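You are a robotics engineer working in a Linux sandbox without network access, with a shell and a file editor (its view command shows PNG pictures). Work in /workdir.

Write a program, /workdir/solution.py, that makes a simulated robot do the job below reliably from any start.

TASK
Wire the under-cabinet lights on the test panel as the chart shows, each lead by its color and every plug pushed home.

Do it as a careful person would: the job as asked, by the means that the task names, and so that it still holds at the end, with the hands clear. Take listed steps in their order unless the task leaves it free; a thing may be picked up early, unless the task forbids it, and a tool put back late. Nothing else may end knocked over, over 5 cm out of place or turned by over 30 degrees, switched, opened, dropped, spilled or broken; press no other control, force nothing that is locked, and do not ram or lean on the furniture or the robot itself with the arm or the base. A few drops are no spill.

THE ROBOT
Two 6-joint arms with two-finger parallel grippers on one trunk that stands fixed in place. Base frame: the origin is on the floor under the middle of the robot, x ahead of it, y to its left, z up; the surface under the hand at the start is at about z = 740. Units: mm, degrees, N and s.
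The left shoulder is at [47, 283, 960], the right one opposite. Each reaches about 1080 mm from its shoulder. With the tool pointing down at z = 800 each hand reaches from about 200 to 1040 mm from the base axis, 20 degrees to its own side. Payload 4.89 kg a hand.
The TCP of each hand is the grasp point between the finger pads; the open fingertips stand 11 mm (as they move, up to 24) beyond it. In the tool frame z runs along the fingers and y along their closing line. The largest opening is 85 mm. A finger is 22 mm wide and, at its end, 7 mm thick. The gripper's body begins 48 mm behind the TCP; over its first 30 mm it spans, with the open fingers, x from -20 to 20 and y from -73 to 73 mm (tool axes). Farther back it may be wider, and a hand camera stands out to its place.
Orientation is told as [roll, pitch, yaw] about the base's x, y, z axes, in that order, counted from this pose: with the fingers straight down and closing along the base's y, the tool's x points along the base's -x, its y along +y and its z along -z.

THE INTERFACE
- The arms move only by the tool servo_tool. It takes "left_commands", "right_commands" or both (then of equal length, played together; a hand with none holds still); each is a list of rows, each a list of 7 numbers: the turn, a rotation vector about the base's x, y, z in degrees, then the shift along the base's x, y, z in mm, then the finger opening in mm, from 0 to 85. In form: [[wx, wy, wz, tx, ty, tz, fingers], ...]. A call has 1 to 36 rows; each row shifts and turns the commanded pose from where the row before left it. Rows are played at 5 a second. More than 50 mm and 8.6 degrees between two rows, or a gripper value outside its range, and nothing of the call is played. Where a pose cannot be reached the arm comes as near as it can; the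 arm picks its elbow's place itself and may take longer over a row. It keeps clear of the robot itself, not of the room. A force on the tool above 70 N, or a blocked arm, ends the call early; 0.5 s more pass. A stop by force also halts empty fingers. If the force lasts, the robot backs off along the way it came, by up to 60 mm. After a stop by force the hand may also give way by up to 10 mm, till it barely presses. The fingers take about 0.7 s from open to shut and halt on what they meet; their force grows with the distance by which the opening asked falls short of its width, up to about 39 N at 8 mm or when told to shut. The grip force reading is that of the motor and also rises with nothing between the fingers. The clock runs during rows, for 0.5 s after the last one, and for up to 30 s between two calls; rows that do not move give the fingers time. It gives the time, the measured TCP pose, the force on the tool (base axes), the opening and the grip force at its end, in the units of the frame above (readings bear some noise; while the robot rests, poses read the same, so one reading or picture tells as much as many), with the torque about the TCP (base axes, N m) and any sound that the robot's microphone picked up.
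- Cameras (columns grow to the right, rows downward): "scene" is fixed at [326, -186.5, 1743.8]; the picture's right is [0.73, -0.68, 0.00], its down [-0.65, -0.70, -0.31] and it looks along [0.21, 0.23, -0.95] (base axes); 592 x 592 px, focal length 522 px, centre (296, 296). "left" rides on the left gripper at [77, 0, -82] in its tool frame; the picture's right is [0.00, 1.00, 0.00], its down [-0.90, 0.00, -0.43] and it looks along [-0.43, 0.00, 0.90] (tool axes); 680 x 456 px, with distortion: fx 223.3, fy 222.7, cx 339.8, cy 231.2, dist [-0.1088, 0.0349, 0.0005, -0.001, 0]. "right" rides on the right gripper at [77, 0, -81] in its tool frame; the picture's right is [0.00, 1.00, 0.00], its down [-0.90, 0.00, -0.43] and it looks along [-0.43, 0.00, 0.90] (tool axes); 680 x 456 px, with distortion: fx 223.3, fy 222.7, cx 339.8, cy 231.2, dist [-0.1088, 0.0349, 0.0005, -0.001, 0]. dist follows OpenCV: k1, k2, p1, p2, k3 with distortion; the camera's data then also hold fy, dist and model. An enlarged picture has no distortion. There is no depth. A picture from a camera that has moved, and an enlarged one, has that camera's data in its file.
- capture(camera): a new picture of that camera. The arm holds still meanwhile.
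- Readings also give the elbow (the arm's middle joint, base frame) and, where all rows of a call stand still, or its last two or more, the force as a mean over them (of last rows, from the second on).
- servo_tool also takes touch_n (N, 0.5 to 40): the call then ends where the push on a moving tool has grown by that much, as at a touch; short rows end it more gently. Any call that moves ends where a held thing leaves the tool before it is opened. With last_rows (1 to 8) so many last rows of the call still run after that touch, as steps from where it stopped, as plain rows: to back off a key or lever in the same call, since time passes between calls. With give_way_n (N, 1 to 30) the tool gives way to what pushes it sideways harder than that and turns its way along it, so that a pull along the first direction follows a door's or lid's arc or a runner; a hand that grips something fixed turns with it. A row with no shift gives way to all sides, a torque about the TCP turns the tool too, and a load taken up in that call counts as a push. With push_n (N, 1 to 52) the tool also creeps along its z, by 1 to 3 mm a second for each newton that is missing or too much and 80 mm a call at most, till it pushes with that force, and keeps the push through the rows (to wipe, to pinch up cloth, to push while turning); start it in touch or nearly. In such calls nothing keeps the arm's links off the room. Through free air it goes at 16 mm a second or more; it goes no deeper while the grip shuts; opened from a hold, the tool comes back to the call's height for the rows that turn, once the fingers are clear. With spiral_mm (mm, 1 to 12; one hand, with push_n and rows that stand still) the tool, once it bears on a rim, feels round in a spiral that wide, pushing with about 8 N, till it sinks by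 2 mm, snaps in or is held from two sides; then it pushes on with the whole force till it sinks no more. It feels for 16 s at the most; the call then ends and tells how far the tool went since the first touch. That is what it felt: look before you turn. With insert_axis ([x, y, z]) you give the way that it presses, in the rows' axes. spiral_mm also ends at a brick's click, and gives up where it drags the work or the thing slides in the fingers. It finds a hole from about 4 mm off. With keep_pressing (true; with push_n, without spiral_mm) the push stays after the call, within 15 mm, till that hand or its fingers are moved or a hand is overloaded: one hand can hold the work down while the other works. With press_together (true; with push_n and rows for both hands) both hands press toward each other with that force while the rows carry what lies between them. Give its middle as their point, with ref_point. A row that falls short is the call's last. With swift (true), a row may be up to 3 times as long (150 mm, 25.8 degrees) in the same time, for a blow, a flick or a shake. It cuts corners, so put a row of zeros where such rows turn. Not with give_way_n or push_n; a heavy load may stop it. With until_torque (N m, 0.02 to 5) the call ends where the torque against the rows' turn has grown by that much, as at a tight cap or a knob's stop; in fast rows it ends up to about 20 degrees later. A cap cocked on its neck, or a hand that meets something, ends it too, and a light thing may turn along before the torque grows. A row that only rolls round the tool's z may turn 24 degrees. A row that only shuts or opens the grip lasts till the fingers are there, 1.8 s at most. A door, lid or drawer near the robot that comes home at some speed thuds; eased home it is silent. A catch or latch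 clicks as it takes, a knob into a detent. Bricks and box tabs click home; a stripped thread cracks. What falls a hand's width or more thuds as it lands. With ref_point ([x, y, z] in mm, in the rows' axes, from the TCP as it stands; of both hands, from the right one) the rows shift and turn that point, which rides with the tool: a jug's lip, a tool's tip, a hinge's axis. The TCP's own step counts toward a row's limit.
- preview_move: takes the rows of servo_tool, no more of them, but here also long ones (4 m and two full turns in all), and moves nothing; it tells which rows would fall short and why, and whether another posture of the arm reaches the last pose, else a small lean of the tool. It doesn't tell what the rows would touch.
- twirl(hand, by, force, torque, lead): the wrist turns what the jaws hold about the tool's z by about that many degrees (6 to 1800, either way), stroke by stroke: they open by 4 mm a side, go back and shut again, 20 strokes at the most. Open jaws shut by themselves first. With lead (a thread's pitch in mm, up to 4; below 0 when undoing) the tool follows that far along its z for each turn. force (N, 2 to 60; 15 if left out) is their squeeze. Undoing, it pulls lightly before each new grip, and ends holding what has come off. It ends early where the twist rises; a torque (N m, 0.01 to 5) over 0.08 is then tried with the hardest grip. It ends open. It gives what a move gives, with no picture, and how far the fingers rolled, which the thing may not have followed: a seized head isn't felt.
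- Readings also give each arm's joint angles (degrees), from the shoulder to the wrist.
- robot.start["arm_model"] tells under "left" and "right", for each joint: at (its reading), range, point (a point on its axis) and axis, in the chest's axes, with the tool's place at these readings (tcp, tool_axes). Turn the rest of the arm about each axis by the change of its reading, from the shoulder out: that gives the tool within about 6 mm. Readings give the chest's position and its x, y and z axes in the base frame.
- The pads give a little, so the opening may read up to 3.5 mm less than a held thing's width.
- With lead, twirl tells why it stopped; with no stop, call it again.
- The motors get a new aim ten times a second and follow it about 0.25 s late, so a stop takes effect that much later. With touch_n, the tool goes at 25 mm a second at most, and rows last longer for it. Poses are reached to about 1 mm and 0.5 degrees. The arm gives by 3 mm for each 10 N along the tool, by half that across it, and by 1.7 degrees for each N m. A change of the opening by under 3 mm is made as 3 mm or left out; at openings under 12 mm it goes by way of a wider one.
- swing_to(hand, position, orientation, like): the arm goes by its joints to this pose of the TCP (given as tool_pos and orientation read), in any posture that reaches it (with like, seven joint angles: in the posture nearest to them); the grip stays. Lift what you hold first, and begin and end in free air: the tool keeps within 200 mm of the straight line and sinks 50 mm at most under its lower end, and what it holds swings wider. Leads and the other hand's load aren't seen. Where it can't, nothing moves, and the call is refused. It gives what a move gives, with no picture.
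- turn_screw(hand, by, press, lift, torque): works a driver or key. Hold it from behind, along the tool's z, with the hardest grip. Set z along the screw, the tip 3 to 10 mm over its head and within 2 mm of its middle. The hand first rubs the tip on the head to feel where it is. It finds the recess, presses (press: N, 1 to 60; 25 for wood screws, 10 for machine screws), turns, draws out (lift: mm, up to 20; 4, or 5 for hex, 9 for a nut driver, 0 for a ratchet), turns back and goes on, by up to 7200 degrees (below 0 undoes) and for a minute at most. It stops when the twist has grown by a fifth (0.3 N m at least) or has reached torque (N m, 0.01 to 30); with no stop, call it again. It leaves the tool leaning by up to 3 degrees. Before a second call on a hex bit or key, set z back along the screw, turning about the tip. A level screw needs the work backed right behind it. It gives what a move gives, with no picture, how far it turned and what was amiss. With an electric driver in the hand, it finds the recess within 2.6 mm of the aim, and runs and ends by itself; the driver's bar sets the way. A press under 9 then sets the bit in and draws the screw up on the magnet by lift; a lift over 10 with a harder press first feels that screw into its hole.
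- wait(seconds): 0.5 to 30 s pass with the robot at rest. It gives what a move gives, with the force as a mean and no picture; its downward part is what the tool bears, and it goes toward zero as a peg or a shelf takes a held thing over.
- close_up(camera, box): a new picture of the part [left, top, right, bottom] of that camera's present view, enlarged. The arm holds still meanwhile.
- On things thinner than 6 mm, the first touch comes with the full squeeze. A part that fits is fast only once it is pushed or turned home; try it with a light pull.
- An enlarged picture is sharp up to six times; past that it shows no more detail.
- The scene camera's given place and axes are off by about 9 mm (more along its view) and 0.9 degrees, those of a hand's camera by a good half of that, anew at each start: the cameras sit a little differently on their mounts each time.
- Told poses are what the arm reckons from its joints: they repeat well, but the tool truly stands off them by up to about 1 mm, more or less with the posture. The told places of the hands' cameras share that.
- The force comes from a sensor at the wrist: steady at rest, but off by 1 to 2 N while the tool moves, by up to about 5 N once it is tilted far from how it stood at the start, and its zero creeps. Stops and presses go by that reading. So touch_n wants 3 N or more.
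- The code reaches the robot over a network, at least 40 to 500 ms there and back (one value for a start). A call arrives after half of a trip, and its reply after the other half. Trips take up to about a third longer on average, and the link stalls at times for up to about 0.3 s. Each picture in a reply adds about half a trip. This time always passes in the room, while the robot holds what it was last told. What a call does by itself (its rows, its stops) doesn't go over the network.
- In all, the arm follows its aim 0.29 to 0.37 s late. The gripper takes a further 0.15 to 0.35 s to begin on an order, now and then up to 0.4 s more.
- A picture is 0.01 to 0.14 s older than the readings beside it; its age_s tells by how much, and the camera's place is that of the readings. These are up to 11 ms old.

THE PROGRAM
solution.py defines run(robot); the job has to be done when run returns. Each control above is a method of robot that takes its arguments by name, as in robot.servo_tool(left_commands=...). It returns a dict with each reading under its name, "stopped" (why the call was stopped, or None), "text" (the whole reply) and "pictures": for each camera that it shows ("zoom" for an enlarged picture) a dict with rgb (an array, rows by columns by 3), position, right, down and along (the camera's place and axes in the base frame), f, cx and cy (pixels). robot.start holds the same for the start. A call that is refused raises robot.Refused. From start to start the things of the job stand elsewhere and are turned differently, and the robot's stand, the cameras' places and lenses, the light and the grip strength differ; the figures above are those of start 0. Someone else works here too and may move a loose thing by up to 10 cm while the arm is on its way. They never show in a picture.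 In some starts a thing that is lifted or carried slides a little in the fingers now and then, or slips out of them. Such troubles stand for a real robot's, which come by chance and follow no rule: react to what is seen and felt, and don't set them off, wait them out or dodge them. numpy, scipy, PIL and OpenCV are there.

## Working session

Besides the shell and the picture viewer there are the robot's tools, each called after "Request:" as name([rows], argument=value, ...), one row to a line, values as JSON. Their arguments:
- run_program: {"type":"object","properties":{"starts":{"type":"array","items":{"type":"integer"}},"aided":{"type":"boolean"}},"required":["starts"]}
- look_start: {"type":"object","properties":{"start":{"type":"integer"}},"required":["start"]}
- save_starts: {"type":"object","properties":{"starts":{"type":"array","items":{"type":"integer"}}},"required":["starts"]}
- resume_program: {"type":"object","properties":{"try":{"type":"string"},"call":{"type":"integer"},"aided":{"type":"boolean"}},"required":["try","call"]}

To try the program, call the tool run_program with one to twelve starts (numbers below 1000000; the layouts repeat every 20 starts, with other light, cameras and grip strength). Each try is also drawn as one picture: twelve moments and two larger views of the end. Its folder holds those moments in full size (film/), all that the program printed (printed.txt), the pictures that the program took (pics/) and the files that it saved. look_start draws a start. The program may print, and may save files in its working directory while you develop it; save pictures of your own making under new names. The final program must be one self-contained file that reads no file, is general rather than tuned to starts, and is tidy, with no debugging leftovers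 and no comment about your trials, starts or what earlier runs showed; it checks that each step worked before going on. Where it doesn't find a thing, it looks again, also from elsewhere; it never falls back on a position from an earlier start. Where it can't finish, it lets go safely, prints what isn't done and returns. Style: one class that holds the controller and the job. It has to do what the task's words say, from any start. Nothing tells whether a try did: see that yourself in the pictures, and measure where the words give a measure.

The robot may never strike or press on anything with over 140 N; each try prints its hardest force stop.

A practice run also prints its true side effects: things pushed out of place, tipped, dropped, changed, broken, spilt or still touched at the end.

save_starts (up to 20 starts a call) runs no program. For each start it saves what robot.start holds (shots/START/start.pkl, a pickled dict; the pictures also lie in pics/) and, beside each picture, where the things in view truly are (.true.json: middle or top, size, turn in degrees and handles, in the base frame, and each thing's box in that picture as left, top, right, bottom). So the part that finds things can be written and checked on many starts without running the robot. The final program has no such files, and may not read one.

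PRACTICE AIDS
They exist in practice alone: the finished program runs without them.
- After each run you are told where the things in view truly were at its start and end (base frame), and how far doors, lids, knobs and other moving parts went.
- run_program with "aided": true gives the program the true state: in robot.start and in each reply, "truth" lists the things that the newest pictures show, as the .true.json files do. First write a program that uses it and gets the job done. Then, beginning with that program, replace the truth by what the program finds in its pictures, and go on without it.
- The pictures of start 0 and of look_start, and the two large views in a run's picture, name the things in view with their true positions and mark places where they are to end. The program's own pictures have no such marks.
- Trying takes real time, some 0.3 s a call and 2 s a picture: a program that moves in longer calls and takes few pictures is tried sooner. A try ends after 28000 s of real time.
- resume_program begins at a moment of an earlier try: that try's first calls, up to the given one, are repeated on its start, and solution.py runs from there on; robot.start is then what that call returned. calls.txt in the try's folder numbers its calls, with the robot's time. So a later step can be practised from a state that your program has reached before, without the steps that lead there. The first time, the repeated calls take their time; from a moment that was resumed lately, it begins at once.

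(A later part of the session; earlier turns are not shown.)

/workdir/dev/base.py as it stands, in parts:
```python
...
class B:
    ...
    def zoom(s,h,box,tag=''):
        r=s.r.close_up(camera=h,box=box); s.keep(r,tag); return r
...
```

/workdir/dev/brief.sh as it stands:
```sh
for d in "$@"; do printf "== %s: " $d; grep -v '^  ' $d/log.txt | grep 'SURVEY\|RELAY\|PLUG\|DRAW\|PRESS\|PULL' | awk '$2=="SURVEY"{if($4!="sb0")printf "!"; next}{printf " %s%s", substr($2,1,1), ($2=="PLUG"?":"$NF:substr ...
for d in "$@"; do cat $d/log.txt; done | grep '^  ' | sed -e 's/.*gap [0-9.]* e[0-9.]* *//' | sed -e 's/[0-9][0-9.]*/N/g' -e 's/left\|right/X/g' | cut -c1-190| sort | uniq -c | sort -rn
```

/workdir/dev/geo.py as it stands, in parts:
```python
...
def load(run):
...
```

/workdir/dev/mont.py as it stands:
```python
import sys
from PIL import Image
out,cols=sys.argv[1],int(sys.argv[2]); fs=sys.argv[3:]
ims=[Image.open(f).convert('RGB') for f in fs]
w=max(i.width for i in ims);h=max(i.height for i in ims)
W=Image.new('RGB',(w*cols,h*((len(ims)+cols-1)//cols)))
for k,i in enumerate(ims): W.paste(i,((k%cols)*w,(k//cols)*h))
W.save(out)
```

Request:
run_program(starts=[40,41,42,43,44,45,46,47,48,49,54,58])

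```text
start 40: the program ran to its end; ended at 801 s after 463 calls; force stops 0; side effects: none; picture: runs/016_start40/film.png
truly, at the start (base frame, mm): white link lead middle [435.0, 157.0, 744.0]; white barrel plug middle [518.0, 242.0, 746.0], turned -67.0 degrees; white barrel plug middle [547.0, 163.0, 746.0], turned -64.0 degrees; black link lead middle [506.0, 165.0, 744.0]; black barrel plug middle [618.0, 202.0, 746.0], turned -92.0 degrees; black barrel plug middle [611.0, 119.0, 746.0], turned -94.0 degrees; white link lead middle [499.0, 57.0, 744.0]; white barrel plug middle [612.0, 79.0, 746.0], turned -101.0 degrees; white barrel plug middle [598.0, -6.0, 746.0], turned -101.0 degrees; yellow link lead middle [506.0, -125.0, 744.0]; yellow barrel plug middle [624.0, -106.0, 746.0], turned -101.0 degrees; yellow barrel plug middle [599.0, -187.0, 746.0], turned -99.0 degrees; white link lead middle [496.0, -243.0, 743.0]; white barrel plug middle [606.0, -238.0, 746.0], turned -110.0 degrees; white barrel plug middle [588.0, -317.0, 746.0], turned -108.0 degrees; swivel spout middle [636.0, -490.0, 794.0], turned -90.0 degrees
truly, at the end (base frame, mm): white link lead middle [549.0, -60.0, 753.0]; white barrel plug middle [656.0, 0.0, 770.0], turned -90.0 degrees; white barrel plug middle [656.0, -125.0, 770.0], turned -90.0 degrees; black link lead middle [551.0, 194.0, 754.0]; black barrel plug middle [656.0, 275.0, 770.0], turned -90.0 degrees; black barrel plug middle [656.0, 120.0, 770.0], turned -90.0 degrees; white link lead middle [565.0, -89.0, 753.0]; white barrel plug middle [656.0, 40.0, 770.0], turned -90.0 degrees; white barrel plug middle [656.0, -220.0, 770.0], turned -90.0 degrees; yellow link lead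 middle [549.0, 139.0, 753.0]; yellow barrel plug middle [656.0, 195.0, 770.0], turned -90.0 degrees; yellow barrel plug middle [656.0, 80.0, 770.0], turned -90.0 degrees; white link lead middle [569.0, -177.0, 752.0]; white barrel plug middle [656.0, -40.0, 770.0], turned -90.0 degrees; white barrel plug middle [656.0, -315.0, 770.0], turned -90.0 degrees; hot handle middle [494.0, -490.0, 787.0], turned -90.0 degrees

start 41: the program ran to its end; ended at 745 s after 427 calls; force stops 0; side effects: none; picture: runs/016_start41/film.png
truly, at the start (base frame, mm): white link lead middle [511.0, 360.0, 742.0]; white barrel plug middle [627.0, 368.0, 746.0], turned -107.0 degrees; white barrel plug middle [602.0, 288.0, 746.0], turned -107.0 degrees; black link lead middle [502.0, 230.0, 742.0]; black barrel plug middle [617.0, 229.0, 746.0], turned -112.0 degrees; black barrel plug middle [586.0, 151.0, 746.0], turned -112.0 degrees; white link lead middle [539.0, 94.0, 742.0]; white barrel plug middle [653.0, 73.0, 746.0], turned -122.0 degrees; white barrel plug middle [609.0, 2.0, 746.0], turned -122.0 degrees; yellow link lead middle [560.0, -173.0, 743.0]; yellow barrel plug middle [627.0, -78.0, 746.0], turned -57.0 degrees; yellow barrel plug middle [673.0, -149.0, 746.0], turned -57.0 degrees; white link lead middle [530.0, -255.0, 743.0]; white barrel plug middle [639.0, -213.0, 746.0], turned -93.0 degrees; white barrel plug middle [638.0, -298.0, 746.0], turned -91.0 degrees; hot handle middle [544.0, -440.0, 787.0], turned -90.0 degrees
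truly, at the end (base frame, mm): white link lead middle [599.0, -11.0, 754.0]; white barrel plug middle [706.0, 50.0, 770.0], turned -90.0 degrees; white barrel plug middle [706.0, -75.0, 770.0], turned -90.0 degrees; black link lead middle [600.0, 249.0, 754.0]; black barrel plug middle [706.0, 325.0, 770.0], turned -90.0 degrees; black barrel plug middle [706.0, 170.0, 770.0], turned -90.0 degrees; white link lead middle [615.0, -39.0, 753.0]; white barrel plug middle [706.0, 90.0, 770.0], turned -90.0 degrees; white barrel plug middle [706.0, -170.0, 770.0], turned -90.0 degrees; yellow link lead middle [599.0, 190.0, 753.0]; yellow barrel plug middle [706.0, 245.0, 770.0], turned -90.0 degrees; yellow barrel plug middle [706.0, 130.0, 770.0], turned -90.0 degrees; white link lead middle [620.0, -128.0, 753.0]; white barrel plug middle [706.0, 10.0, 770.0], turned -90.0 degrees; white barrel plug middle [706.0, -265.0, 770.0], turned -90.0 degrees; hot handle middle [544.0, -440.0, 787.0], turned -90.0 degrees

start 42: the program ran to its end; ended at 722 s after 435 calls; force stops 0; side effects: none; picture: runs/016_start42/film.png
truly, at the start (base frame, mm): white link lead middle [485.0, 308.0, 742.0]; white barrel plug middle [594.0, 348.0, 746.0], turned -91.0 degrees; white barrel plug middle [593.0, 265.0, 746.0], turned -91.0 degrees; black link lead middle [429.0, 103.0, 742.0]; black barrel plug middle [502.0, 193.0, 746.0], turned -60.0 degrees; black barrel plug middle [544.0, 120.0, 746.0], turned -60.0 degrees; white link lead middle [510.0, 103.0, 743.0]; white barrel plug middle [616.0, 149.0, 746.0], turned -88.0 degrees; white barrel plug middle [620.0, 65.0, 746.0], turned -88.0 degrees; yellow link lead middle [469.0, -38.0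, 742.0]; yellow barrel plug middle [569.0, 21.0, 746.0], turned -81.0 degrees; yellow barrel plug middle [583.0, -62.0, 746.0], turned -80.0 degrees; white link lead middle [422.0, -162.0, 742.0]; white barrel plug middle [536.0, -144.0, 746.0], turned -102.0 degrees; white barrel plug middle [518.0, -226.0, 746.0], turned -102.0 degrees; swivel spout middle [636.0, -390.0, 794.0], turned -90.0 degrees
truly, at the end (base frame, mm): white link lead middle [565.0, 10.0, 753.0]; white barrel plug middle [656.0, 140.0, 770.0], turned -90.0 degrees; white barrel plug middle [656.0, -120.0, 770.0], turned -90.0 degrees; black link lead middle [550.0, 299.0, 754.0]; black barrel plug middle [656.0, 375.0, 770.0], turned -90.0 degrees; black barrel plug middle [656.0, 220.0, 770.0], turned -90.0 degrees; white link lead middle [549.0, 39.0, 754.0]; white barrel plug middle [656.0, 100.0, 770.0], turned -90.0 degrees; white barrel plug middle [656.0, -25.0, 770.0], turned -90.0 degrees; yellow link lead middle [549.0, 240.0, 753.0]; yellow barrel plug middle [656.0, 295.0, 770.0], turned -90.0 degrees; yellow barrel plug middle [656.0, 180.0, 770.0], turned -90.0 degrees; white link lead middle [569.0, -78.0, 752.0]; white barrel plug middle [656.0, 60.0, 770.0], turned -90.0 degrees; white barrel plug middle [656.0, -215.0, 770.0], turned -90.0 degrees; hot handle middle [494.0, -390.0, 787.0], turned -90.0 degrees

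start 43: the program ran to its end; ended at 721 s after 417 calls; force stops 0; side effects: none; picture: runs/016_start43/film.png
truly, at the start (base frame, mm): white link lead middle [503.0, 165.0, 743.0]; white barrel plug middle [617.0, 187.0, 746.0], turned -100.0 degrees; white barrel plug middle [602.0, 104.0, 746.0], turned -100.0 degrees; black link lead middle [508.0, 103.0, 742.0]; black barrel plug middle [616.0, 145.0, 746.0], turned -90.0 degrees; black barrel plug middle [615.0, 61.0, 746.0], turned -90.0 degrees; white link lead middle [476.0, -71.0, 742.0]; white barrel plug middle [555.0, 14.0, 746.0], turned -64.0 degrees; white barrel plug middle [591.0, -61.0, 746.0], turned -64.0 degrees; yellow link lead middle [454.0, -230.0, 742.0]; yellow barrel plug middle [545.0, -158.0, 746.0], turned -73.0 degrees; yellow barrel plug middle [570.0, -238.0, 746.0], turned -73.0 degrees; white link lead middle [507.0, -371.0, 742.0]; white barrel plug middle [608.0, -313.0, 746.0], turned -82.0 degrees; white barrel plug middle [620.0, -396.0, 746.0], turned -82.0 degrees; swivel spout middle [637.0, -540.0, 794.0], turned -90.0 degrees
truly, at the end (base frame, mm): white link lead middle [550.0, -111.0, 753.0]; white barrel plug middle [656.0, -50.0, 770.0], turned -90.0 degrees; white barrel plug middle [656.0, -175.0, 770.0], turned -90.0 degrees; black link lead middle [550.0, 149.0, 754.0]; black barrel plug middle [656.0, 225.0, 770.0], turned -90.0 degrees; black barrel plug middle [656.0, 70.0, 770.0], turned -90.0 degrees; white link lead middle [565.0, -139.0, 753.0]; white barrel plug middle [656.0, -10.0, 770.0], turned -90.0 degrees; white barrel plug middle [656.0, -270.0, 770.0], turned -90.0 degrees; yellow link lead middle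 [549.0, 91.0, 753.0]; yellow barrel plug middle [656.0, 145.0, 770.0], turned -90.0 degrees; yellow barrel plug middle [656.0, 30.0, 770.0], turned -90.0 degrees; white link lead middle [570.0, -228.0, 752.0]; white barrel plug middle [656.0, -90.0, 770.0], turned -90.0 degrees; white barrel plug middle [656.0, -365.0, 770.0], turned -90.0 degrees; hot handle middle [494.0, -540.0, 787.0], turned -90.0 degrees

start 44: the program ran to its end; ended at 830 s after 446 calls; force stops 0; side effects: none; picture: runs/016_start44/film.png
truly, at the start (base frame, mm): white link lead middle [513.0, 162.0, 742.0]; white barrel plug middle [590.0, 232.0, 746.0], turned -73.0 degrees; white barrel plug middle [640.0, 164.0, 746.0], turned -72.0 degrees; black link lead middle [497.0, 147.0, 743.0]; black barrel plug middle [619.0, 195.0, 746.0], turned -87.0 degrees; black barrel plug middle [591.0, 103.0, 746.0], turned -86.0 degrees; white link lead middle [513.0, -42.0, 742.0]; white barrel plug middle [611.0, 18.0, 746.0], turned -79.0 degrees; white barrel plug middle [627.0, -63.0, 746.0], turned -83.0 degrees; yellow link lead middle [462.0, -148.0, 743.0]; yellow barrel plug middle [573.0, -128.0, 746.0], turned -98.0 degrees; yellow barrel plug middle [564.0, -207.0, 746.0], turned -102.0 degrees; white link lead middle [444.0, -321.0, 742.0]; white barrel plug middle [535.0, -249.0, 746.0], turned -73.0 degrees; white barrel plug middle [560.0, -329.0, 746.0], turned -73.0 degrees; swivel spout middle [636.0, -490.0, 794.0], turned -90.0 degrees
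truly, at the end (base frame, mm): white link lead middle [550.0, -50.0, 754.0]; white barrel plug middle [656.0, 0.0, 770.0], turned -90.0 degrees; white barrel plug middle [656.0, -125.0, 771.0], turned -94.0 degrees; black link lead middle [550.0, 200.0, 754.0]; black barrel plug middle [656.0, 275.0, 770.0], turned -90.0 degrees; black barrel plug middle [656.0, 120.0, 770.0], turned -90.0 degrees; white link lead middle [565.0, -90.0, 753.0]; white barrel plug middle [656.0, 40.0, 770.0], turned -90.0 degrees; white barrel plug middle [656.0, -220.0, 770.0], turned -90.0 degrees; yellow link lead middle [548.0, 141.0, 753.0]; yellow barrel plug middle [656.0, 195.0, 770.0], turned -90.0 degrees; yellow barrel plug middle [656.0, 80.0, 770.0], turned -90.0 degrees; white link lead middle [569.0, -178.0, 752.0]; white barrel plug middle [656.0, -40.0, 770.0], turned -90.0 degrees; white barrel plug middle [656.0, -315.0, 770.0], turned -90.0 degrees; hot handle middle [494.0, -490.0, 787.0], turned -90.0 degrees

start 45: the program ran to its end; ended at 773 s after 434 calls; force stops 0; side effects: none; picture: runs/016_start45/film.png
truly, at the start (base frame, mm): white link lead middle [571.0, 399.0, 742.0]; white barrel plug middle [686.0, 410.0, 746.0], turned -106.0 degrees; white barrel plug middle [663.0, 330.0, 746.0], turned -106.0 degrees; black link lead middle [616.0, 261.0, 742.0]; black barrel plug middle [728.0, 289.0, 746.0], turned -97.0 degrees; black barrel plug middle [718.0, 206.0, 746.0], turned -97.0 degrees; white link lead middle [611.0, 50.0, 742.0]; white barrel plug middle [727.0, 62.0, 746.0], turned -105.0 degrees; white barrel plug middle [705.0, -18.0, 746.0], turned -105.0 degrees; yellow link lead middle [556.0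, -167.0, 742.0]; yellow barrel plug middle [634.0, -85.0, 746.0], turned -68.0 degrees; yellow barrel plug middle [673.0, -160.0, 746.0], turned -65.0 degrees; white link lead middle [537.0, -197.0, 744.0]; white barrel plug middle [651.0, -212.0, 746.0], turned -118.0 degrees; white barrel plug middle [613.0, -286.0, 746.0], turned -118.0 degrees; hot handle middle [594.0, -440.0, 787.0], turned -90.0 degrees
truly, at the end (base frame, mm): white link lead middle [649.0, -11.0, 753.0]; white barrel plug middle [756.0, 50.0, 770.0], turned -90.0 degrees; white barrel plug middle [756.0, -75.0, 770.0], turned -90.0 degrees; black link lead middle [651.0, 250.0, 754.0]; black barrel plug middle [756.0, 325.0, 770.0], turned -90.0 degrees; black barrel plug middle [756.0, 170.0, 770.0], turned -90.0 degrees; white link lead middle [669.0, -127.0, 752.0]; white barrel plug middle [756.0, 10.0, 770.0], turned -90.0 degrees; white barrel plug middle [756.0, -265.0, 770.0], turned -90.0 degrees; yellow link lead middle [649.0, 189.0, 753.0]; yellow barrel plug middle [756.0, 245.0, 770.0], turned -90.0 degrees; yellow barrel plug middle [756.0, 130.0, 770.0], turned -90.0 degrees; white link lead middle [665.0, -39.0, 753.0]; white barrel plug middle [756.0, 90.0, 770.0], turned -90.0 degrees; white barrel plug middle [756.0, -170.0, 770.0], turned -90.0 degrees; hot handle middle [594.0, -440.0, 787.0], turned -90.0 degrees

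start 46: the program ran to its end; ended at 736 s after 457 calls; force stops 0; side effects: none; picture: runs/016_start46/film.png
truly, at the start (base frame, mm): white link lead middle [502.0, 374.0, 742.0]; white barrel plug middle [618.0, 380.0, 746.0], turned -108.0 degrees; white barrel plug middle [591.0, 300.0, 746.0], turned -108.0 degrees; black link lead middle [569.0, 190.0, 742.0]; black barrel plug middle [680.0, 222.0, 746.0], turned -95.0 degrees; black barrel plug middle [673.0, 139.0, 746.0], turned -95.0 degrees; white link lead middle [553.0, 42.0, 743.0]; white barrel plug middle [662.0, 101.0, 746.0], turned -77.0 degrees; white barrel plug middle [660.0, 14.0, 746.0], turned -84.0 degrees; yellow link lead middle [599.0, -69.0, 742.0]; yellow barrel plug middle [715.0, -76.0, 746.0], turned -114.0 degrees; yellow barrel plug middle [680.0, -151.0, 746.0], turned -115.0 degrees; white link lead middle [531.0, -291.0, 742.0]; white barrel plug middle [634.0, -238.0, 746.0], turned -84.0 degrees; white barrel plug middle [643.0, -321.0, 746.0], turned -84.0 degrees; hot handle middle [594.0, -440.0, 787.0], turned -90.0 degrees
truly, at the end (base frame, mm): white link lead middle [649.0, -11.0, 754.0]; white barrel plug middle [756.0, 50.0, 770.0], turned -90.0 degrees; white barrel plug middle [756.0, -75.0, 770.0], turned -90.0 degrees; black link lead middle [651.0, 250.0, 754.0]; black barrel plug middle [756.0, 325.0, 770.0], turned -90.0 degrees; black barrel plug middle [756.0, 170.0, 770.0], turned -90.0 degrees; white link lead middle [665.0, -40.0, 753.0]; white barrel plug middle [756.0, 90.0, 770.0], turned -90.0 degrees; white barrel plug middle [756.0, -170.0, 770.0], turned -90.0 degrees; yellow link lead middle [649.0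, 190.0, 753.0]; yellow barrel plug middle [756.0, 245.0, 770.0], turned -90.0 degrees; yellow barrel plug middle [756.0, 130.0, 770.0], turned -90.0 degrees; white link lead middle [670.0, -127.0, 752.0]; white barrel plug middle [756.0, 10.0, 770.0], turned -90.0 degrees; white barrel plug middle [756.0, -265.0, 770.0], turned -90.0 degrees; hot handle middle [594.0, -440.0, 787.0], turned -90.0 degrees

start 47: the program ran to its end; ended at 757 s after 451 calls; force stops 0; side effects: none; picture: runs/016_start47/film.png
truly, at the start (base frame, mm): white link lead middle [497.0, 265.0, 742.0]; white barrel plug middle [608.0, 298.0, 746.0], turned -95.0 degrees; white barrel plug middle [602.0, 215.0, 746.0], turned -95.0 degrees; black link lead middle [507.0, 255.0, 743.0]; black barrel plug middle [623.0, 262.0, 746.0], turned -107.0 degrees; black barrel plug middle [597.0, 183.0, 746.0], turned -106.0 degrees; white link lead middle [471.0, 73.0, 742.0]; white barrel plug middle [578.0, 118.0, 746.0], turned -89.0 degrees; white barrel plug middle [580.0, 34.0, 746.0], turned -89.0 degrees; yellow link lead middle [511.0, -106.0, 742.0]; yellow barrel plug middle [622.0, -73.0, 746.0], turned -94.0 degrees; yellow barrel plug middle [615.0, -156.0, 746.0], turned -97.0 degrees; white link lead middle [479.0, -207.0, 744.0]; white barrel plug middle [595.0, -204.0, 746.0], turned -104.0 degrees; white barrel plug middle [568.0, -278.0, 746.0], turned -110.0 degrees; hot handle middle [494.0, -440.0, 787.0], turned -90.0 degrees
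truly, at the end (base frame, mm): white link lead middle [550.0, -15.0, 758.0]; white barrel plug middle [656.0, -75.0, 770.0], turned 90.0 degrees; white barrel plug middle [656.0, 50.0, 770.0], turned 90.0 degrees; black link lead middle [550.0, 250.0, 754.0]; black barrel plug middle [656.0, 325.0, 770.0], turned -90.0 degrees; black barrel plug middle [656.0, 170.0, 770.0], turned -90.0 degrees; white link lead middle [565.0, -39.0, 753.0]; white barrel plug middle [656.0, 90.0, 770.0], turned -90.0 degrees; white barrel plug middle [656.0, -170.0, 770.0], turned -90.0 degrees; yellow link lead middle [549.0, 191.0, 753.0]; yellow barrel plug middle [656.0, 245.0, 770.0], turned -90.0 degrees; yellow barrel plug middle [656.0, 130.0, 770.0], turned -90.0 degrees; white link lead middle [570.0, -128.0, 753.0]; white barrel plug middle [656.0, 10.0, 770.0], turned -90.0 degrees; white barrel plug middle [656.0, -265.0, 770.0], turned -90.0 degrees; hot handle middle [494.0, -440.0, 787.0], turned -90.0 degrees

start 48: the program ran to its end; ended at 722 s after 414 calls; force stops 0; side effects: none; picture: runs/016_start48/film.png
truly, at the start (base frame, mm): white link lead middle [503.0, 303.0, 742.0]; white barrel plug middle [618.0, 316.0, 746.0], turned -104.0 degrees; white barrel plug middle [597.0, 235.0, 746.0], turned -104.0 degrees; black link lead middle [483.0, 146.0, 743.0]; black barrel plug middle [593.0, 183.0, 746.0], turned -93.0 degrees; black barrel plug middle [589.0, 100.0, 746.0], turned -93.0 degrees; white link lead middle [498.0, 76.0, 742.0]; white barrel plug middle [597.0, 136.0, 746.0], turned -80.0 degrees; white barrel plug middle [612.0, 54.0, 746.0], turned -80.0 degrees; yellow link lead middle [433.0, -50.0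, 742.0]; yellow barrel plug middle [540.0, -6.0, 746.0], turned -89.0 degrees; yellow barrel plug middle [542.0, -90.0, 746.0], turned -89.0 degrees; white link lead middle [426.0, -343.0, 742.0]; white barrel plug middle [511.0, -265.0, 746.0], turned -69.0 degrees; white barrel plug middle [541.0, -343.0, 746.0], turned -69.0 degrees; hot handle middle [494.0, -490.0, 787.0], turned -90.0 degrees
truly, at the end (base frame, mm): white link lead middle [549.0, -61.0, 753.0]; white barrel plug middle [656.0, 0.0, 770.0], turned -90.0 degrees; white barrel plug middle [656.0, -125.0, 770.0], turned -90.0 degrees; black link lead middle [550.0, 199.0, 754.0]; black barrel plug middle [656.0, 275.0, 770.0], turned -90.0 degrees; black barrel plug middle [656.0, 120.0, 770.0], turned -91.0 degrees; white link lead middle [565.0, -90.0, 753.0]; white barrel plug middle [656.0, 40.0, 770.0], turned -90.0 degrees; white barrel plug middle [656.0, -220.0, 770.0], turned -90.0 degrees; yellow link lead middle [548.0, 136.0, 754.0]; yellow barrel plug middle [656.0, 195.0, 770.0], turned -90.0 degrees; yellow barrel plug middle [656.0, 80.0, 770.0], turned -90.0 degrees; white link lead middle [569.0, -178.0, 752.0]; white barrel plug middle [656.0, -40.0, 770.0], turned -90.0 degrees; white barrel plug middle [656.0, -315.0, 770.0], turned -90.0 degrees; hot handle middle [494.0, -490.0, 787.0], turned -90.0 degrees

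start 49: the program ran to its end; ended at 781 s after 473 calls; force stops 0; side effects: none; picture: runs/016_start49/film.png
truly, at the start (base frame, mm): white link lead middle [409.0, 248.0, 742.0]; white barrel plug middle [501.0, 319.0, 746.0], turned -74.0 degrees; white barrel plug middle [525.0, 238.0, 746.0], turned -74.0 degrees; black link lead middle [455.0, 92.0, 742.0]; black barrel plug middle [543.0, 168.0, 746.0], turned -70.0 degrees; black barrel plug middle [570.0, 88.0, 746.0], turned -69.0 degrees; white link lead middle [454.0, -20.0, 744.0]; white barrel plug middle [532.0, 45.0, 746.0], turned -75.0 degrees; white barrel plug middle [587.0, -35.0, 747.0], turned -83.0 degrees; yellow link lead middle [495.0, -87.0, 743.0]; yellow barrel plug middle [611.0, -81.0, 746.0], turned -109.0 degrees; yellow barrel plug middle [583.0, -161.0, 746.0], turned -109.0 degrees; white link lead middle [472.0, -275.0, 742.0]; white barrel plug middle [585.0, -251.0, 746.0], turned -99.0 degrees; white barrel plug middle [572.0, -333.0, 746.0], turned -99.0 degrees; swivel spout middle [636.0, -490.0, 794.0], turned -90.0 degrees
truly, at the end (base frame, mm): white link lead middle [565.0, -91.0, 753.0]; white barrel plug middle [656.0, 40.0, 770.0], turned -90.0 degrees; white barrel plug middle [656.0, -220.0, 770.0], turned -90.0 degrees; black link lead middle [550.0, 199.0, 754.0]; black barrel plug middle [656.0, 275.0, 770.0], turned -90.0 degrees; black barrel plug middle [656.0, 120.0, 770.0], turned -90.0 degrees; white link lead middle [549.0, -65.0, 753.0]; white barrel plug middle [656.0, 0.0, 770.0], turned -90.0 degrees; white barrel plug middle [656.0, -125.0, 770.0], turned -90.0 degrees; yellow link lead middle [548.0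, 141.0, 753.0]; yellow barrel plug middle [656.0, 195.0, 770.0], turned -90.0 degrees; yellow barrel plug middle [656.0, 80.0, 770.0], turned -90.0 degrees; white link lead middle [570.0, -177.0, 752.0]; white barrel plug middle [656.0, -40.0, 770.0], turned -90.0 degrees; white barrel plug middle [656.0, -315.0, 770.0], turned -90.0 degrees; hot handle middle [494.0, -490.0, 787.0], turned -90.0 degrees

start 54: the program ran to its end; ended at 801 s after 421 calls; force stops 0; side effects: none; picture: runs/016_start54/film.png
truly, at the start (base frame, mm): white link lead middle [473.0, 302.0, 742.0]; white barrel plug middle [560.0, 373.0, 746.0], turned -72.0 degrees; white barrel plug middle [591.0, 298.0, 746.0], turned -75.0 degrees; black link lead middle [469.0, 162.0, 742.0]; black barrel plug middle [584.0, 194.0, 746.0], turned -88.0 degrees; black barrel plug middle [569.0, 111.0, 746.0], turned -99.0 degrees; white link lead middle [494.0, -29.0, 742.0]; white barrel plug middle [600.0, 17.0, 746.0], turned -88.0 degrees; white barrel plug middle [603.0, -66.0, 746.0], turned -88.0 degrees; yellow link lead middle [455.0, -107.0, 744.0]; yellow barrel plug middle [567.0, -117.0, 746.0], turned -117.0 degrees; yellow barrel plug middle [537.0, -193.0, 746.0], turned -115.0 degrees; white link lead middle [490.0, -242.0, 742.0]; white barrel plug middle [606.0, -261.0, 746.0], turned -122.0 degrees; white barrel plug middle [561.0, -332.0, 746.0], turned -122.0 degrees; swivel spout middle [636.0, -490.0, 794.0], turned -90.0 degrees
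truly, at the end (base frame, mm): white link lead middle [565.0, -89.0, 753.0]; white barrel plug middle [656.0, 40.0, 770.0], turned -90.0 degrees; white barrel plug middle [656.0, -220.0, 770.0], turned -90.0 degrees; black link lead middle [551.0, 200.0, 754.0]; black barrel plug middle [656.0, 275.0, 770.0], turned -90.0 degrees; black barrel plug middle [656.0, 120.0, 770.0], turned -90.0 degrees; white link lead middle [570.0, -177.0, 752.0]; white barrel plug middle [656.0, -40.0, 770.0], turned -90.0 degrees; white barrel plug middle [656.0, -315.0, 770.0], turned -90.0 degrees; yellow link lead middle [549.0, 135.0, 753.0]; yellow barrel plug middle [656.0, 195.0, 770.0], turned -90.0 degrees; yellow barrel plug middle [656.0, 80.0, 770.0], turned -90.0 degrees; white link lead middle [549.0, -64.0, 753.0]; white barrel plug middle [656.0, 0.0, 770.0], turned -90.0 degrees; white barrel plug middle [656.0, -125.0, 770.0], turned -90.0 degrees; hot handle middle [494.0, -490.0, 787.0], turned -90.0 degrees

start 58: the program ran to its end; ended at 961 s after 438 calls; force stops 0; side effects: none; picture: runs/016_start58/film.png
truly, at the start (base frame, mm): white link lead middle [465.0, 149.0, 742.0]; white barrel plug middle [538.0, 238.0, 746.0], turned -61.0 degrees; white barrel plug middle [579.0, 165.0, 746.0], turned -61.0 degrees; black link lead middle [517.0, 4.0, 743.0]; black barrel plug middle [611.0, 77.0, 746.0], turned -73.0 degrees; black barrel plug middle [630.0, -5.0, 747.0], turned -72.0 degrees; white link lead middle [542.0, -76.0, 743.0]; white barrel plug middle [655.0, -50.0, 746.0], turned -98.0 degrees; white barrel plug middle [643.0, -133.0, 746.0], turned -99.0 degrees; yellow link lead middle [535.0, -260.0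, 742.0]; yellow barrel plug middle [649.0, -239.0, 746.0], turned -101.0 degrees; yellow barrel plug middle [634.0, -321.0, 746.0], turned -101.0 degrees; white link lead middle [570.0, -445.0, 742.0]; white barrel plug middle [681.0, -410.0, 746.0], turned -94.0 degrees; white barrel plug middle [676.0, -494.0, 746.0], turned -94.0 degrees; hot handle middle [544.0, -590.0, 787.0], turned -90.0 degrees
truly, at the end (base frame, mm): white link lead middle [599.0, -160.0, 753.0]; white barrel plug middle [706.0, -100.0, 770.0], turned -90.0 degrees; white barrel plug middle [706.0, -225.0, 770.0], turned -90.0 degrees; black link lead middle [600.0, 100.0, 755.0]; black barrel plug middle [706.0, 175.0, 770.0], turned -90.0 degrees; black barrel plug middle [706.0, 20.0, 770.0], turned -90.0 degrees; white link lead middle [615.0, -189.0, 753.0]; white barrel plug middle [706.0, -60.0, 770.0], turned -90.0 degrees; white barrel plug middle [706.0, -320.0, 770.0], turned -91.0 degrees; yellow link lead middle [598.0, 41.0, 753.0]; yellow barrel plug middle [706.0, 95.0, 770.0], turned -90.0 degrees; yellow barrel plug middle [706.0, -20.0, 770.0], turned -90.0 degrees; white link lead middle [619.0, -278.0, 752.0]; white barrel plug middle [706.0, -140.0, 770.0], turned -90.0 degrees; white barrel plug middle [706.0, -415.0, 770.0], turned -90.0 degrees; hot handle middle [544.0, -590.0, 787.0], turned -90.0 degrees
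```

```bash
cd /workdir/runs; sh ../dev/brief.sh 016*; cat 016*/printed.txt | head; grep -A22 'PLUG.*SINK' 016_start44/log.txt | cut -c1-170; grep 'inspect\|PRESS' 016_start44/log.txt
```

```text
== 016_start40:  Ry P:PANTRY P:3 Rw Rb Rw Rb P:1 P:RANGE Rw P:2 P:SINK Ry P:SENSOR P:DOOR Rb P:POWER P:DRIVER PP
== 016_start41:  Rw Ry P:PANTRY P:3 P:1 Rb P:RANGE Rw P:2 P:SINK Rb Ry P:SENSOR P:DOOR Rb P:DRIVER P:POWER
== 016_start42:  Rw Ry P:PANTRY P:3 Rb Rw P:1 P:RANGE Rw P:2 P:SINK Ry P:SENSOR P:DOOR Rb P:DRIVER P:POWER
== 016_start43:  Rw Ry P:PANTRY P:3 P:1 Rb P:RANGE Rw P:2 P:SINK Ry P:SENSOR P:DOOR Rb P:DRIVER P:POWER
== 016_start44:  Rw Ry P:PANTRY P:3 P:1 Rw Rb P:RANGE Rw P:2 P:SINK Ry P:SENSOR P:DOOR Rb P:DRIVER P:POWER
== 016_start45:  Ry Rw P:3 P:PANTRY Rw P:1 P:RANGE Rw P:2 P:SINK Rb Ry P:SENSOR P:DOOR Rb P:DRIVER P:POWER
== 016_start46:  Rw Ry P:PANTRY P:3 P:1 Rb P:RANGE Rw P:2 P:SINK Ry P:SENSOR P:DOOR Rb P:DRIVER P:POWER
== 016_start47:  Rw Ry P:PANTRY P:3 P:1 P:RANGE Rw Rw P:2 Dw P:SINK Rb Ry P:SENSOR P:DOOR Rb P:DRIVER P:POWER
== 016_start48:  Ry P:PANTRY P:3 Rw P:1 P:RANGE Rw P:2 Rb P:SINK Ry P:DOOR P:SENSOR P:DRIVER P:POWER PP
== 016_start49:  Rw Ry P:PANTRY P:3 Ry Rw P:RANGE Ry P:1 Ry Rw P:SINK P:2 Rb P:SENSOR P:DOOR Rb P:DRIVER P:POWER
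== 016_start54:  Rw Ry P:3 P:PANTRY Rw P:1 P:RANGE Rw P:2 P:SINK Rb Ry P:DOOR P:SENSOR P:DRIVER P:POWER
== 016_start58:  Rw Ry Rw P:PANTRY P:3 Rb P:1 P:RANGE Rw P:2 P:SINK Ry P:SENSOR P:DOOR Rb P:DRIVER P:POWER
   2914 
    197 {'touch_n': N} stopped in row N (X hand): the force on the tool changed by as much as was asked; the commanded pose now lies on the row's line, as far along as th 
    128 {'touch_n': N} stopped in row N (X hand): the force on the tool changed by as much as was asked; the commanded pose now lies on the row's line, as far along as t 
    113 {'touch_n': N} heard: snap 
      5 {'touch_n': N} heard: snap stopped in row N (X hand): the force on the tool changed by as much as was asked; the commanded pose now lies on the row's line, as far along as t 
      5 {'touch_n': N} 
      4 {'touch_n': N} stopped in row N (X hand): the force on the tool changed by as much as was asked; the commanded pose now lies on the row's line, as far along as  
      2 {'touch_n': N} heard: snap stopped in row N (X hand): the force on the tool changed by as much as was asked; the commanded pose now lies on the row's line, as far along as  
484 PLUG white [-181.  -73.   -5.] -5 right SINK
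  492 r n10 [-181.2, -72.8, 110.5, 0.1, 0.1, -5.1] [-0.4, -0.2, 0.5] gap 21.6 e0.5  
492 plug [-181.2  -72.7   -5. ] [-180.5  -72.7   -8. ] 0.71
  494 r n4 [-184.1, -72.3, 35.6, 0.0, 0.3, -7.6] [-0.6, 0.1, 1.0] gap 21.6 e0.6  
  497 r n13 [-184.0, -72.0, 24.6, 0.0, 0.3, -7.6] [-0.8, -0.8, 0.6] gap 21.6 e12.6 {'touch_n': 3} stopped in row 8 (right hand): the force on the tool changed by as much 
  498 r n2 [-184.4, -73.2, 25.6, -0.1, -0.2, -8.1] [-0.4, -0.3, 0.4] gap 21.6 e1.1  
  500 r n3 [-184.5, -73.1, 25.6, -0.1, -0.2, -8.1] [-0.5, -0.3, 0.2] gap 12.5 e1.0  
  504 r n15 [-39.0, -165.6, 49.9, 0.1, -0.4, -0.1] [-0.5, -0.6, 0.6] gap 12.5 e0.7  
  506 r n5 [-30.8, -165.4, 49.6, 0.1, -0.4, -0.1] [-0.5, -0.3, 0.9] gap 12.5 e0.5  
  509 r n15 [-22.8, -165.0, 50.0, -0.2, 0.3, -0.1] [-1.7, -0.4, 0.5] gap 12.5 e11.3 {'touch_n': 20} stopped in row 12 (right hand): the force on the tool changed by as mu
  511 r n4 [-30.6, -165.3, 49.5, 0.1, -0.4, -0.1] [-0.3, -0.8, 0.7] gap 12.5 e0.6  
  513 r n4 [-34.7, -164.7, 45.5, 0.0, -14.1, 0.0] [-0.6, -0.7, -0.2] gap 12.5 e0.4  
  516 r n15 [-24.3, -165.0, 47.3, -0.2, -14.1, -0.2] [2.1, -2.4, 2.9] gap 12.5 e9.0 {'touch_n': 20} stopped in row 13 (right hand): the force on the tool changed by as mu
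  518 r n4 [-36.0, -165.0, 43.8, 0.4, -14.3, 0.1] [-1.3, -0.5, -0.5] gap 12.5 e2.2  
  519 r n4 [-33.3, -164.8, 48.0, -0.1, -6.9, 0.2] [-0.6, -0.8, -0.2] gap 12.5 e0.3  
  523 r n15 [-24.0, -164.9, 49.4, -0.4, -6.7, 0.2] [-3.4, -1.1, 2.7] gap 12.5 e10.4 {'touch_n': 20} stopped in row 13 (right hand): the force on the tool changed by as mu
  524 r n4 [-33.1, -164.3, 46.9, 0.1, -6.9, -0.3] [-0.5, -0.1, 0.1] gap 12.5 e1.1  
  526 r n4 [-29.0, -165.0, 47.5, 0.1, 6.7, 0.1] [-0.3, -0.4, 0.8] gap 12.5 e0.3  
  530 r n15 [-19.5, -165.4, 46.9, 0.2, 7.4, 0.1] [-2.7, -0.7, 1.6] gap 12.5 e10.2 {'touch_n': 20} stopped in row 14 (right hand): the force on the tool changed by as much
  531 r n4 [-28.1, -165.0, 48.3, -0.1, 6.5, 0.1] [0.3, -0.9, 0.7] gap 12.5 e0.9  
  534 r n6 [-36.1, -164.7, 43.9, 0.1, -19.8, 0.1] [-1.6, -0.6, -1.3] gap 12.5 e0.2  
  537 r n15 [-20.4, -164.9, 44.4, 0.0, -19.7, -0.1] [-14.9, -3.5, 3.1] gap 12.5 e3.8 {'touch_n': 20} heard: snap 
  539 r n3 [-20.5, -165.0, 44.3, 0.2, -19.9, 0.0] [-4.0, -0.7, -1.3] gap 12.5 e1.1  
798 inspect [ -18 -355    0] [ -13.5 -354.8   -2. ] 0.97
800 inspect [ -18 -260    0] [ -13.5 -260.    -2. ] 0.97
802 inspect [ -18 -165    0] [ -13.8 -165.    -2. ] 0.97
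804 inspect [-18 -80   0] [-13.5 -79.8   0. ] 0.95
806 inspect [-18 -40   0] [-13.5 -39.8   1. ] 0.96
808 inspect [-18   0   0] [-13.8   0.2   1. ] 0.96
816 inspect [-18  40   0] [-13.5  40.2  -1. ] 0.95
818 inspect [-18  80   0] [-14.   79.8  -3. ] 0.51
820 inspect [-18 155   0] [-13.5 155.5   2. ] 0.96
822 inspect [-18 235   0] [-14.  235.2   1. ] 0.76
```

```bash
cd /workdir && grep -A32 'PLUG.*SINK' runs/016_start44/log.txt | tail -11| cut -c1-170; grep -B1 'PLUG.*SINK' runs/016_start44/log.txt | cut -c1-300; python - <<'E'
import glob,json,os
fs=sorted(glob.glob('runs/016_start44/pics/*zoom.json'),key=lambda f:int(os.path.basename(f).split('_')[0]))
for f in fs:
    j=json.load(open(f)); p=j['position']
    if p[2]<1000 and -135<p[1]<-10: print(f,[round(x) for x in p])
E
```

```text
  539 r n3 [-20.5, -165.0, 44.3, 0.2, -19.9, 0.0] [-4.0, -0.7, -1.3] gap 12.5 e1.1  
  541 r n18 [-20.5, -165.0, 44.3, 0.2, -20.0, -0.1] [-1.8, -1.3, -1.6] gap 12.5 e4.5 {'touch_n': 3} stopped in row 7 (right hand): the force on the tool changed by as muc
  542 r n3 [-20.5, -165.0, 44.4, 0.2, -19.8, 0.0] [-3.6, 0.0, -2.9] gap 12.5 e1.4  
  544 r n3 [-19.4, -165.7, 45.4, 0.0, -20.2, 0.0] [-1.4, -0.7, -0.8] gap 22.4 e0.4  
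  546 r n3 [-19.6, -165.8, 100.7, 0.0, -20.3, 0.0] [-1.3, -0.8, -1.0] gap 22.4 e0.7  
  549 r n12 [-150.3, -20.5, 491.0, 0.0, -0.1, 0.1] [-0.2, -0.1, 0.7] gap 22.4 e1.2  
549 SURVEY 12 sb0 d0 l0 w 3>PANTRY c3 [] | w 1>RANGE c3 [] | w 2>SINK c2 [] | y  c2 [[-157, 265, -7], [-153, 221, 15]] | b  c2 [[-138, 336, -3], [-141, 415, -11]]
549 RELAY yellow [-328.  231.] 0 left -82 to [-306, 180] -90
  559 r n14 [-239.5, -559.8, 379.8, 0.3, -0.2, 0.1] [-0.3, -0.4, 0.6] gap 22.4 e1.4  
  562 l n13 [-328.0, 231.2, 110.8, 0.3, 0.2, -82.1] [0.1, 0.2, 0.2] gap 16.0 e0.9  
  564 l n4 [-329.0, 231.2, 35.8, -0.3, 0.0, -82.1] [-0.6, 0.0, 0.1] gap 16.0 e0.3  
484 SURVEY 11 sb0 d0 l0 w 3>PANTRY c3 [] | w 1>RANGE c3 [] | w 2 c2 [[-181, -73, -5]] | y  c2 [[-158, 265, -7], [-154, 221, 15]] | b  c2 [[-139, 336, -3], [-142, 415, -11]]
484 PLUG white [-181.  -73.   -5.] -5 right SINK
runs/016_start44/pics/086_zoom.json [420, -59, 930]
runs/016_start44/pics/144_zoom.json [553, -40, 870]
runs/016_start44/pics/258_zoom.json [234, -29, 930]
runs/016_start44/pics/302_zoom.json [411, -26, 931]
runs/016_start44/pics/308_zoom.json [552, -125, 869]
runs/016_start44/pics/476_zoom.json [606, -125, 945]
runs/016_start44/pics/479_zoom.json [607, -40, 945]
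```

```bash
cd /workdir && P=runs/016_start44/pics; python dev/mont.py /tmp/m.png 2 $P/302_zoom.png $P/308_zoom.png $P/476_zoom.png $P/144_zoom.png
```

```text
(no output)
```

View /tmp/m.png

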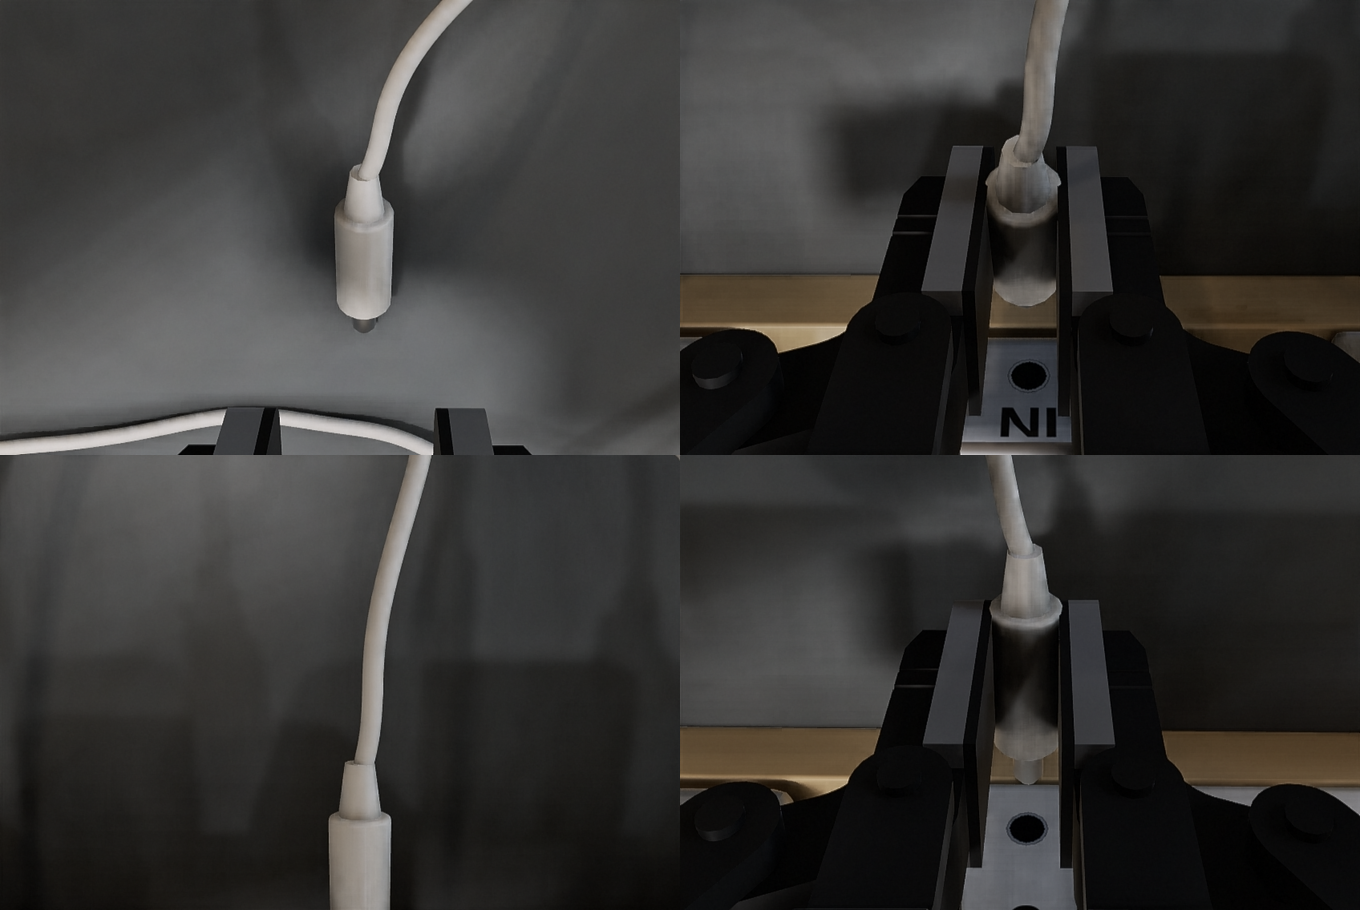

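```bash
cd /workdir && grep -h 'inspect\|PRESS' runs/016_start4[08]/log.txt | cut -c1-120; for d in runs/016* runs/010*; do echo $d $(grep inspect $d/log.txt | tail -4 | grep ' 80 \|235' | sed 's/.*0\] //'); done; grep -B12 -m1 PRESS runs/016_start40/log.txt | cut -c1-150
```

```text
756 inspect [ -18 -355    0] [ -13.2 -354.8   -2. ] 0.96
758 inspect [ -18 -260    0] [ -13.8 -259.8    0. ] 0.97
759 inspect [ -18 -165    0] [ -13.8 -165.     0. ] 0.95
761 inspect [-18 -80   0] [-13.8 -79.8   1. ] 0.94
762 inspect [-18 -40   0] [-14.  -39.2   2. ] 0.94
764 inspect [-18   0   0] [-13.8   0.2   1. ] 0.96
772 inspect [-18  40   0] [-13.5  40.2  -2. ] 0.94
773 inspect [-18  80   0] [-9.  87.8 -5. ] 0.51
790 PRESS POWER 0 True
791 inspect [-18 155   0] [-13.5 155.2   0. ] 0.97
793 inspect [-18 235   0] [-13.2 235.5   2. ] 0.77
672 inspect [ -18 -355    0] [ -14.  -354.8   -2. ] 0.96
674 inspect [ -18 -260    0] [ -13.2 -259.8   -1. ] 0.97
676 inspect [ -18 -165    0] [ -13.8 -164.8   -1. ] 0.97
678 inspect [-18 -80   0] [-13.8 -79.8   1. ] 0.94
679 inspect [-18 -40   0] [-13.8 -39.5   1. ] 0.94
681 inspect [-18   0   0] [-13.8   0.2   0. ] 0.96
689 inspect [-18  40   0] [-13.8  40.2  -2. ] 0.92
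691 inspect [-18  80   0] [-13.2  88.   -6. ] 0.57
712 PRESS POWER 0 True
713 inspect [-18 155   0] [-13.2 155.2   1. ] 0.94
715 inspect [-18 235   0] [-13.8 235.    2. ] 0.76
runs/016_start40 [-9. 87.8 -5. ] 0.51 [-13.2 235.5 2. ] 0.77
runs/016_start41 [-13.8 80. -1. ] 0.67 [-13.2 235.2 1. ] 0.74
runs/016_start42 [-14. 79.8 -3. ] 0.59 [-13. 235. 2.] 0.72
runs/016_start43 [-13.2 80. 0. ] 0.58 [-13.2 235.2 1. ] 0.79
runs/016_start44 [-14. 79.8 -3. ] 0.51 [-14. 235.2 1. ] 0.76
runs/016_start45 [-14. 79.8 -2. ] 0.53 [-12.8 235.5 2. ] 0.75
runs/016_start46 [-13.2 79.8 -4. ] 0.52 [-12.8 235. 2. ] 0.73
runs/016_start47 [-14. 79.8 -2. ] 0.52 [-12.8 235.2 1. ] 0.75
runs/016_start48 [-13.2 88. -6. ] 0.57 [-13.8 235. 2. ] 0.76
runs/016_start49 [-14. 80. -4.] 0.51 [-13.2 235. 1. ] 0.75
runs/016_start54 [-14.2 79.8 -4. ] 0.54 [-13.2 235.2 1. ] 0.78
runs/016_start58 [-12.8 80.8 2. ] 0.45 [-13.5 235.2 2. ] 0.72
runs/010_start28 [-14. 79.5 -4. ] 0.54 [-12.8 235. 2. ] 0.73
runs/010_start29 [-14. 80.2 -2. ] 0.65 [-13.5 235.2 1. ] 0.79
runs/010_start30 [-13.5 79.8 -3. ] 0.55 [-12.8 235.2 2. ] 0.74
runs/010_start31 [-14. 79.8 -4. ] 0.55 [-13.2 234.8 2. ] 0.75
runs/010_start32 [-14. 79.2 -4. ] 0.49 [-12.8 235. 1. ] 0.74
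runs/010_start33 [-13.5 80. -1. ] 0.65 [-13.5 235.2 1. ] 0.79
runs/010_start34 [-27. 146. -6.] 0.0
runs/010_start35 [-14. 80. -1.] 0.59 [-13.2 235.5 2. ] 0.77
runs/010_start36 [-14. 80. -1.] 0.54 [-13.2 235.2 1. ] 0.78
runs/010_start37 [-13. 87.8 -6. ] 0.56 [-13.5 235. 2. ] 0.73
runs/010_start38 [-9. 81. 5.] 0.52 [-12.8 235. 2. ] 0.75
runs/010_start39 [-13.5 79.8 -2. ] 0.51 [-13.2 235.2 1. ] 0.74
  773 l n2 [15.4, 80.6, 125.4, -0.2, -0.2, 0.2] [-0.3, 0.9, -0.2] gap 21.5 e0.8  
773 inspect [-18  80   0] [-9.  87.8 -5. ] 0.51
  775 l n3 [-15.9, 80.1, 89.9, 0.4, 0.1, -0.3] [0.9, 0.9, 0.1] gap 21.5 e0.2  
  778 l n12 [-16.0, 79.2, 49.4, -0.1, -0.2, 0.1] [0.1, 0.8, 0.6] gap 21.5 e0.8 {'touch_n': 4} 
  780 l n3 [-16.1, 79.5, 49.5, -0.1, -0.2, 0.1] [-0.2, 2.0, 0.7] gap 12.5 e0.7  
  782 l n5 [-15.8, 79.5, 49.6, 0.0, 0.4, 0.1] [-11.6, 2.2, 3.1] gap 12.5 e4.4 {'touch_n': 20} 
  783 l n3 [-15.9, 79.5, 49.6, -0.1, 0.2, -0.0] [-6.5, 0.5, 1.3] gap 12.5 e1.7  
  784 l n3 [-16.0, 79.5, 49.4, -0.1, -0.1, 0.1] [-0.4, 0.6, 0.5] gap 12.5 e0.4  
  786 l n18 [-16.1, 79.5, 49.4, -0.1, -0.2, 0.1] [-0.1, 0.4, 0.6] gap 12.5 e4.8 {'touch_n': 3} stopped in row 5 (left hand): the force on the tool cha
  787 l n2 [-16.0, 79.5, 49.5, -0.1, -0.1, 0.1] [0.1, 0.2, -2.3] gap 12.5 e0.7  
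  789 l n3 [-15.0, 79.4, 50.5, -0.1, -0.1, 0.1] [0.3, 0.6, 0.4] gap 21.5 e0.8  
  790 l n3 [-15.4, 79.4, 101.2, -0.1, -0.1, 0.1] [-0.1, 0.9, -1.2] gap 21.5 e1.2  
790 PRESS POWER 0 True
```

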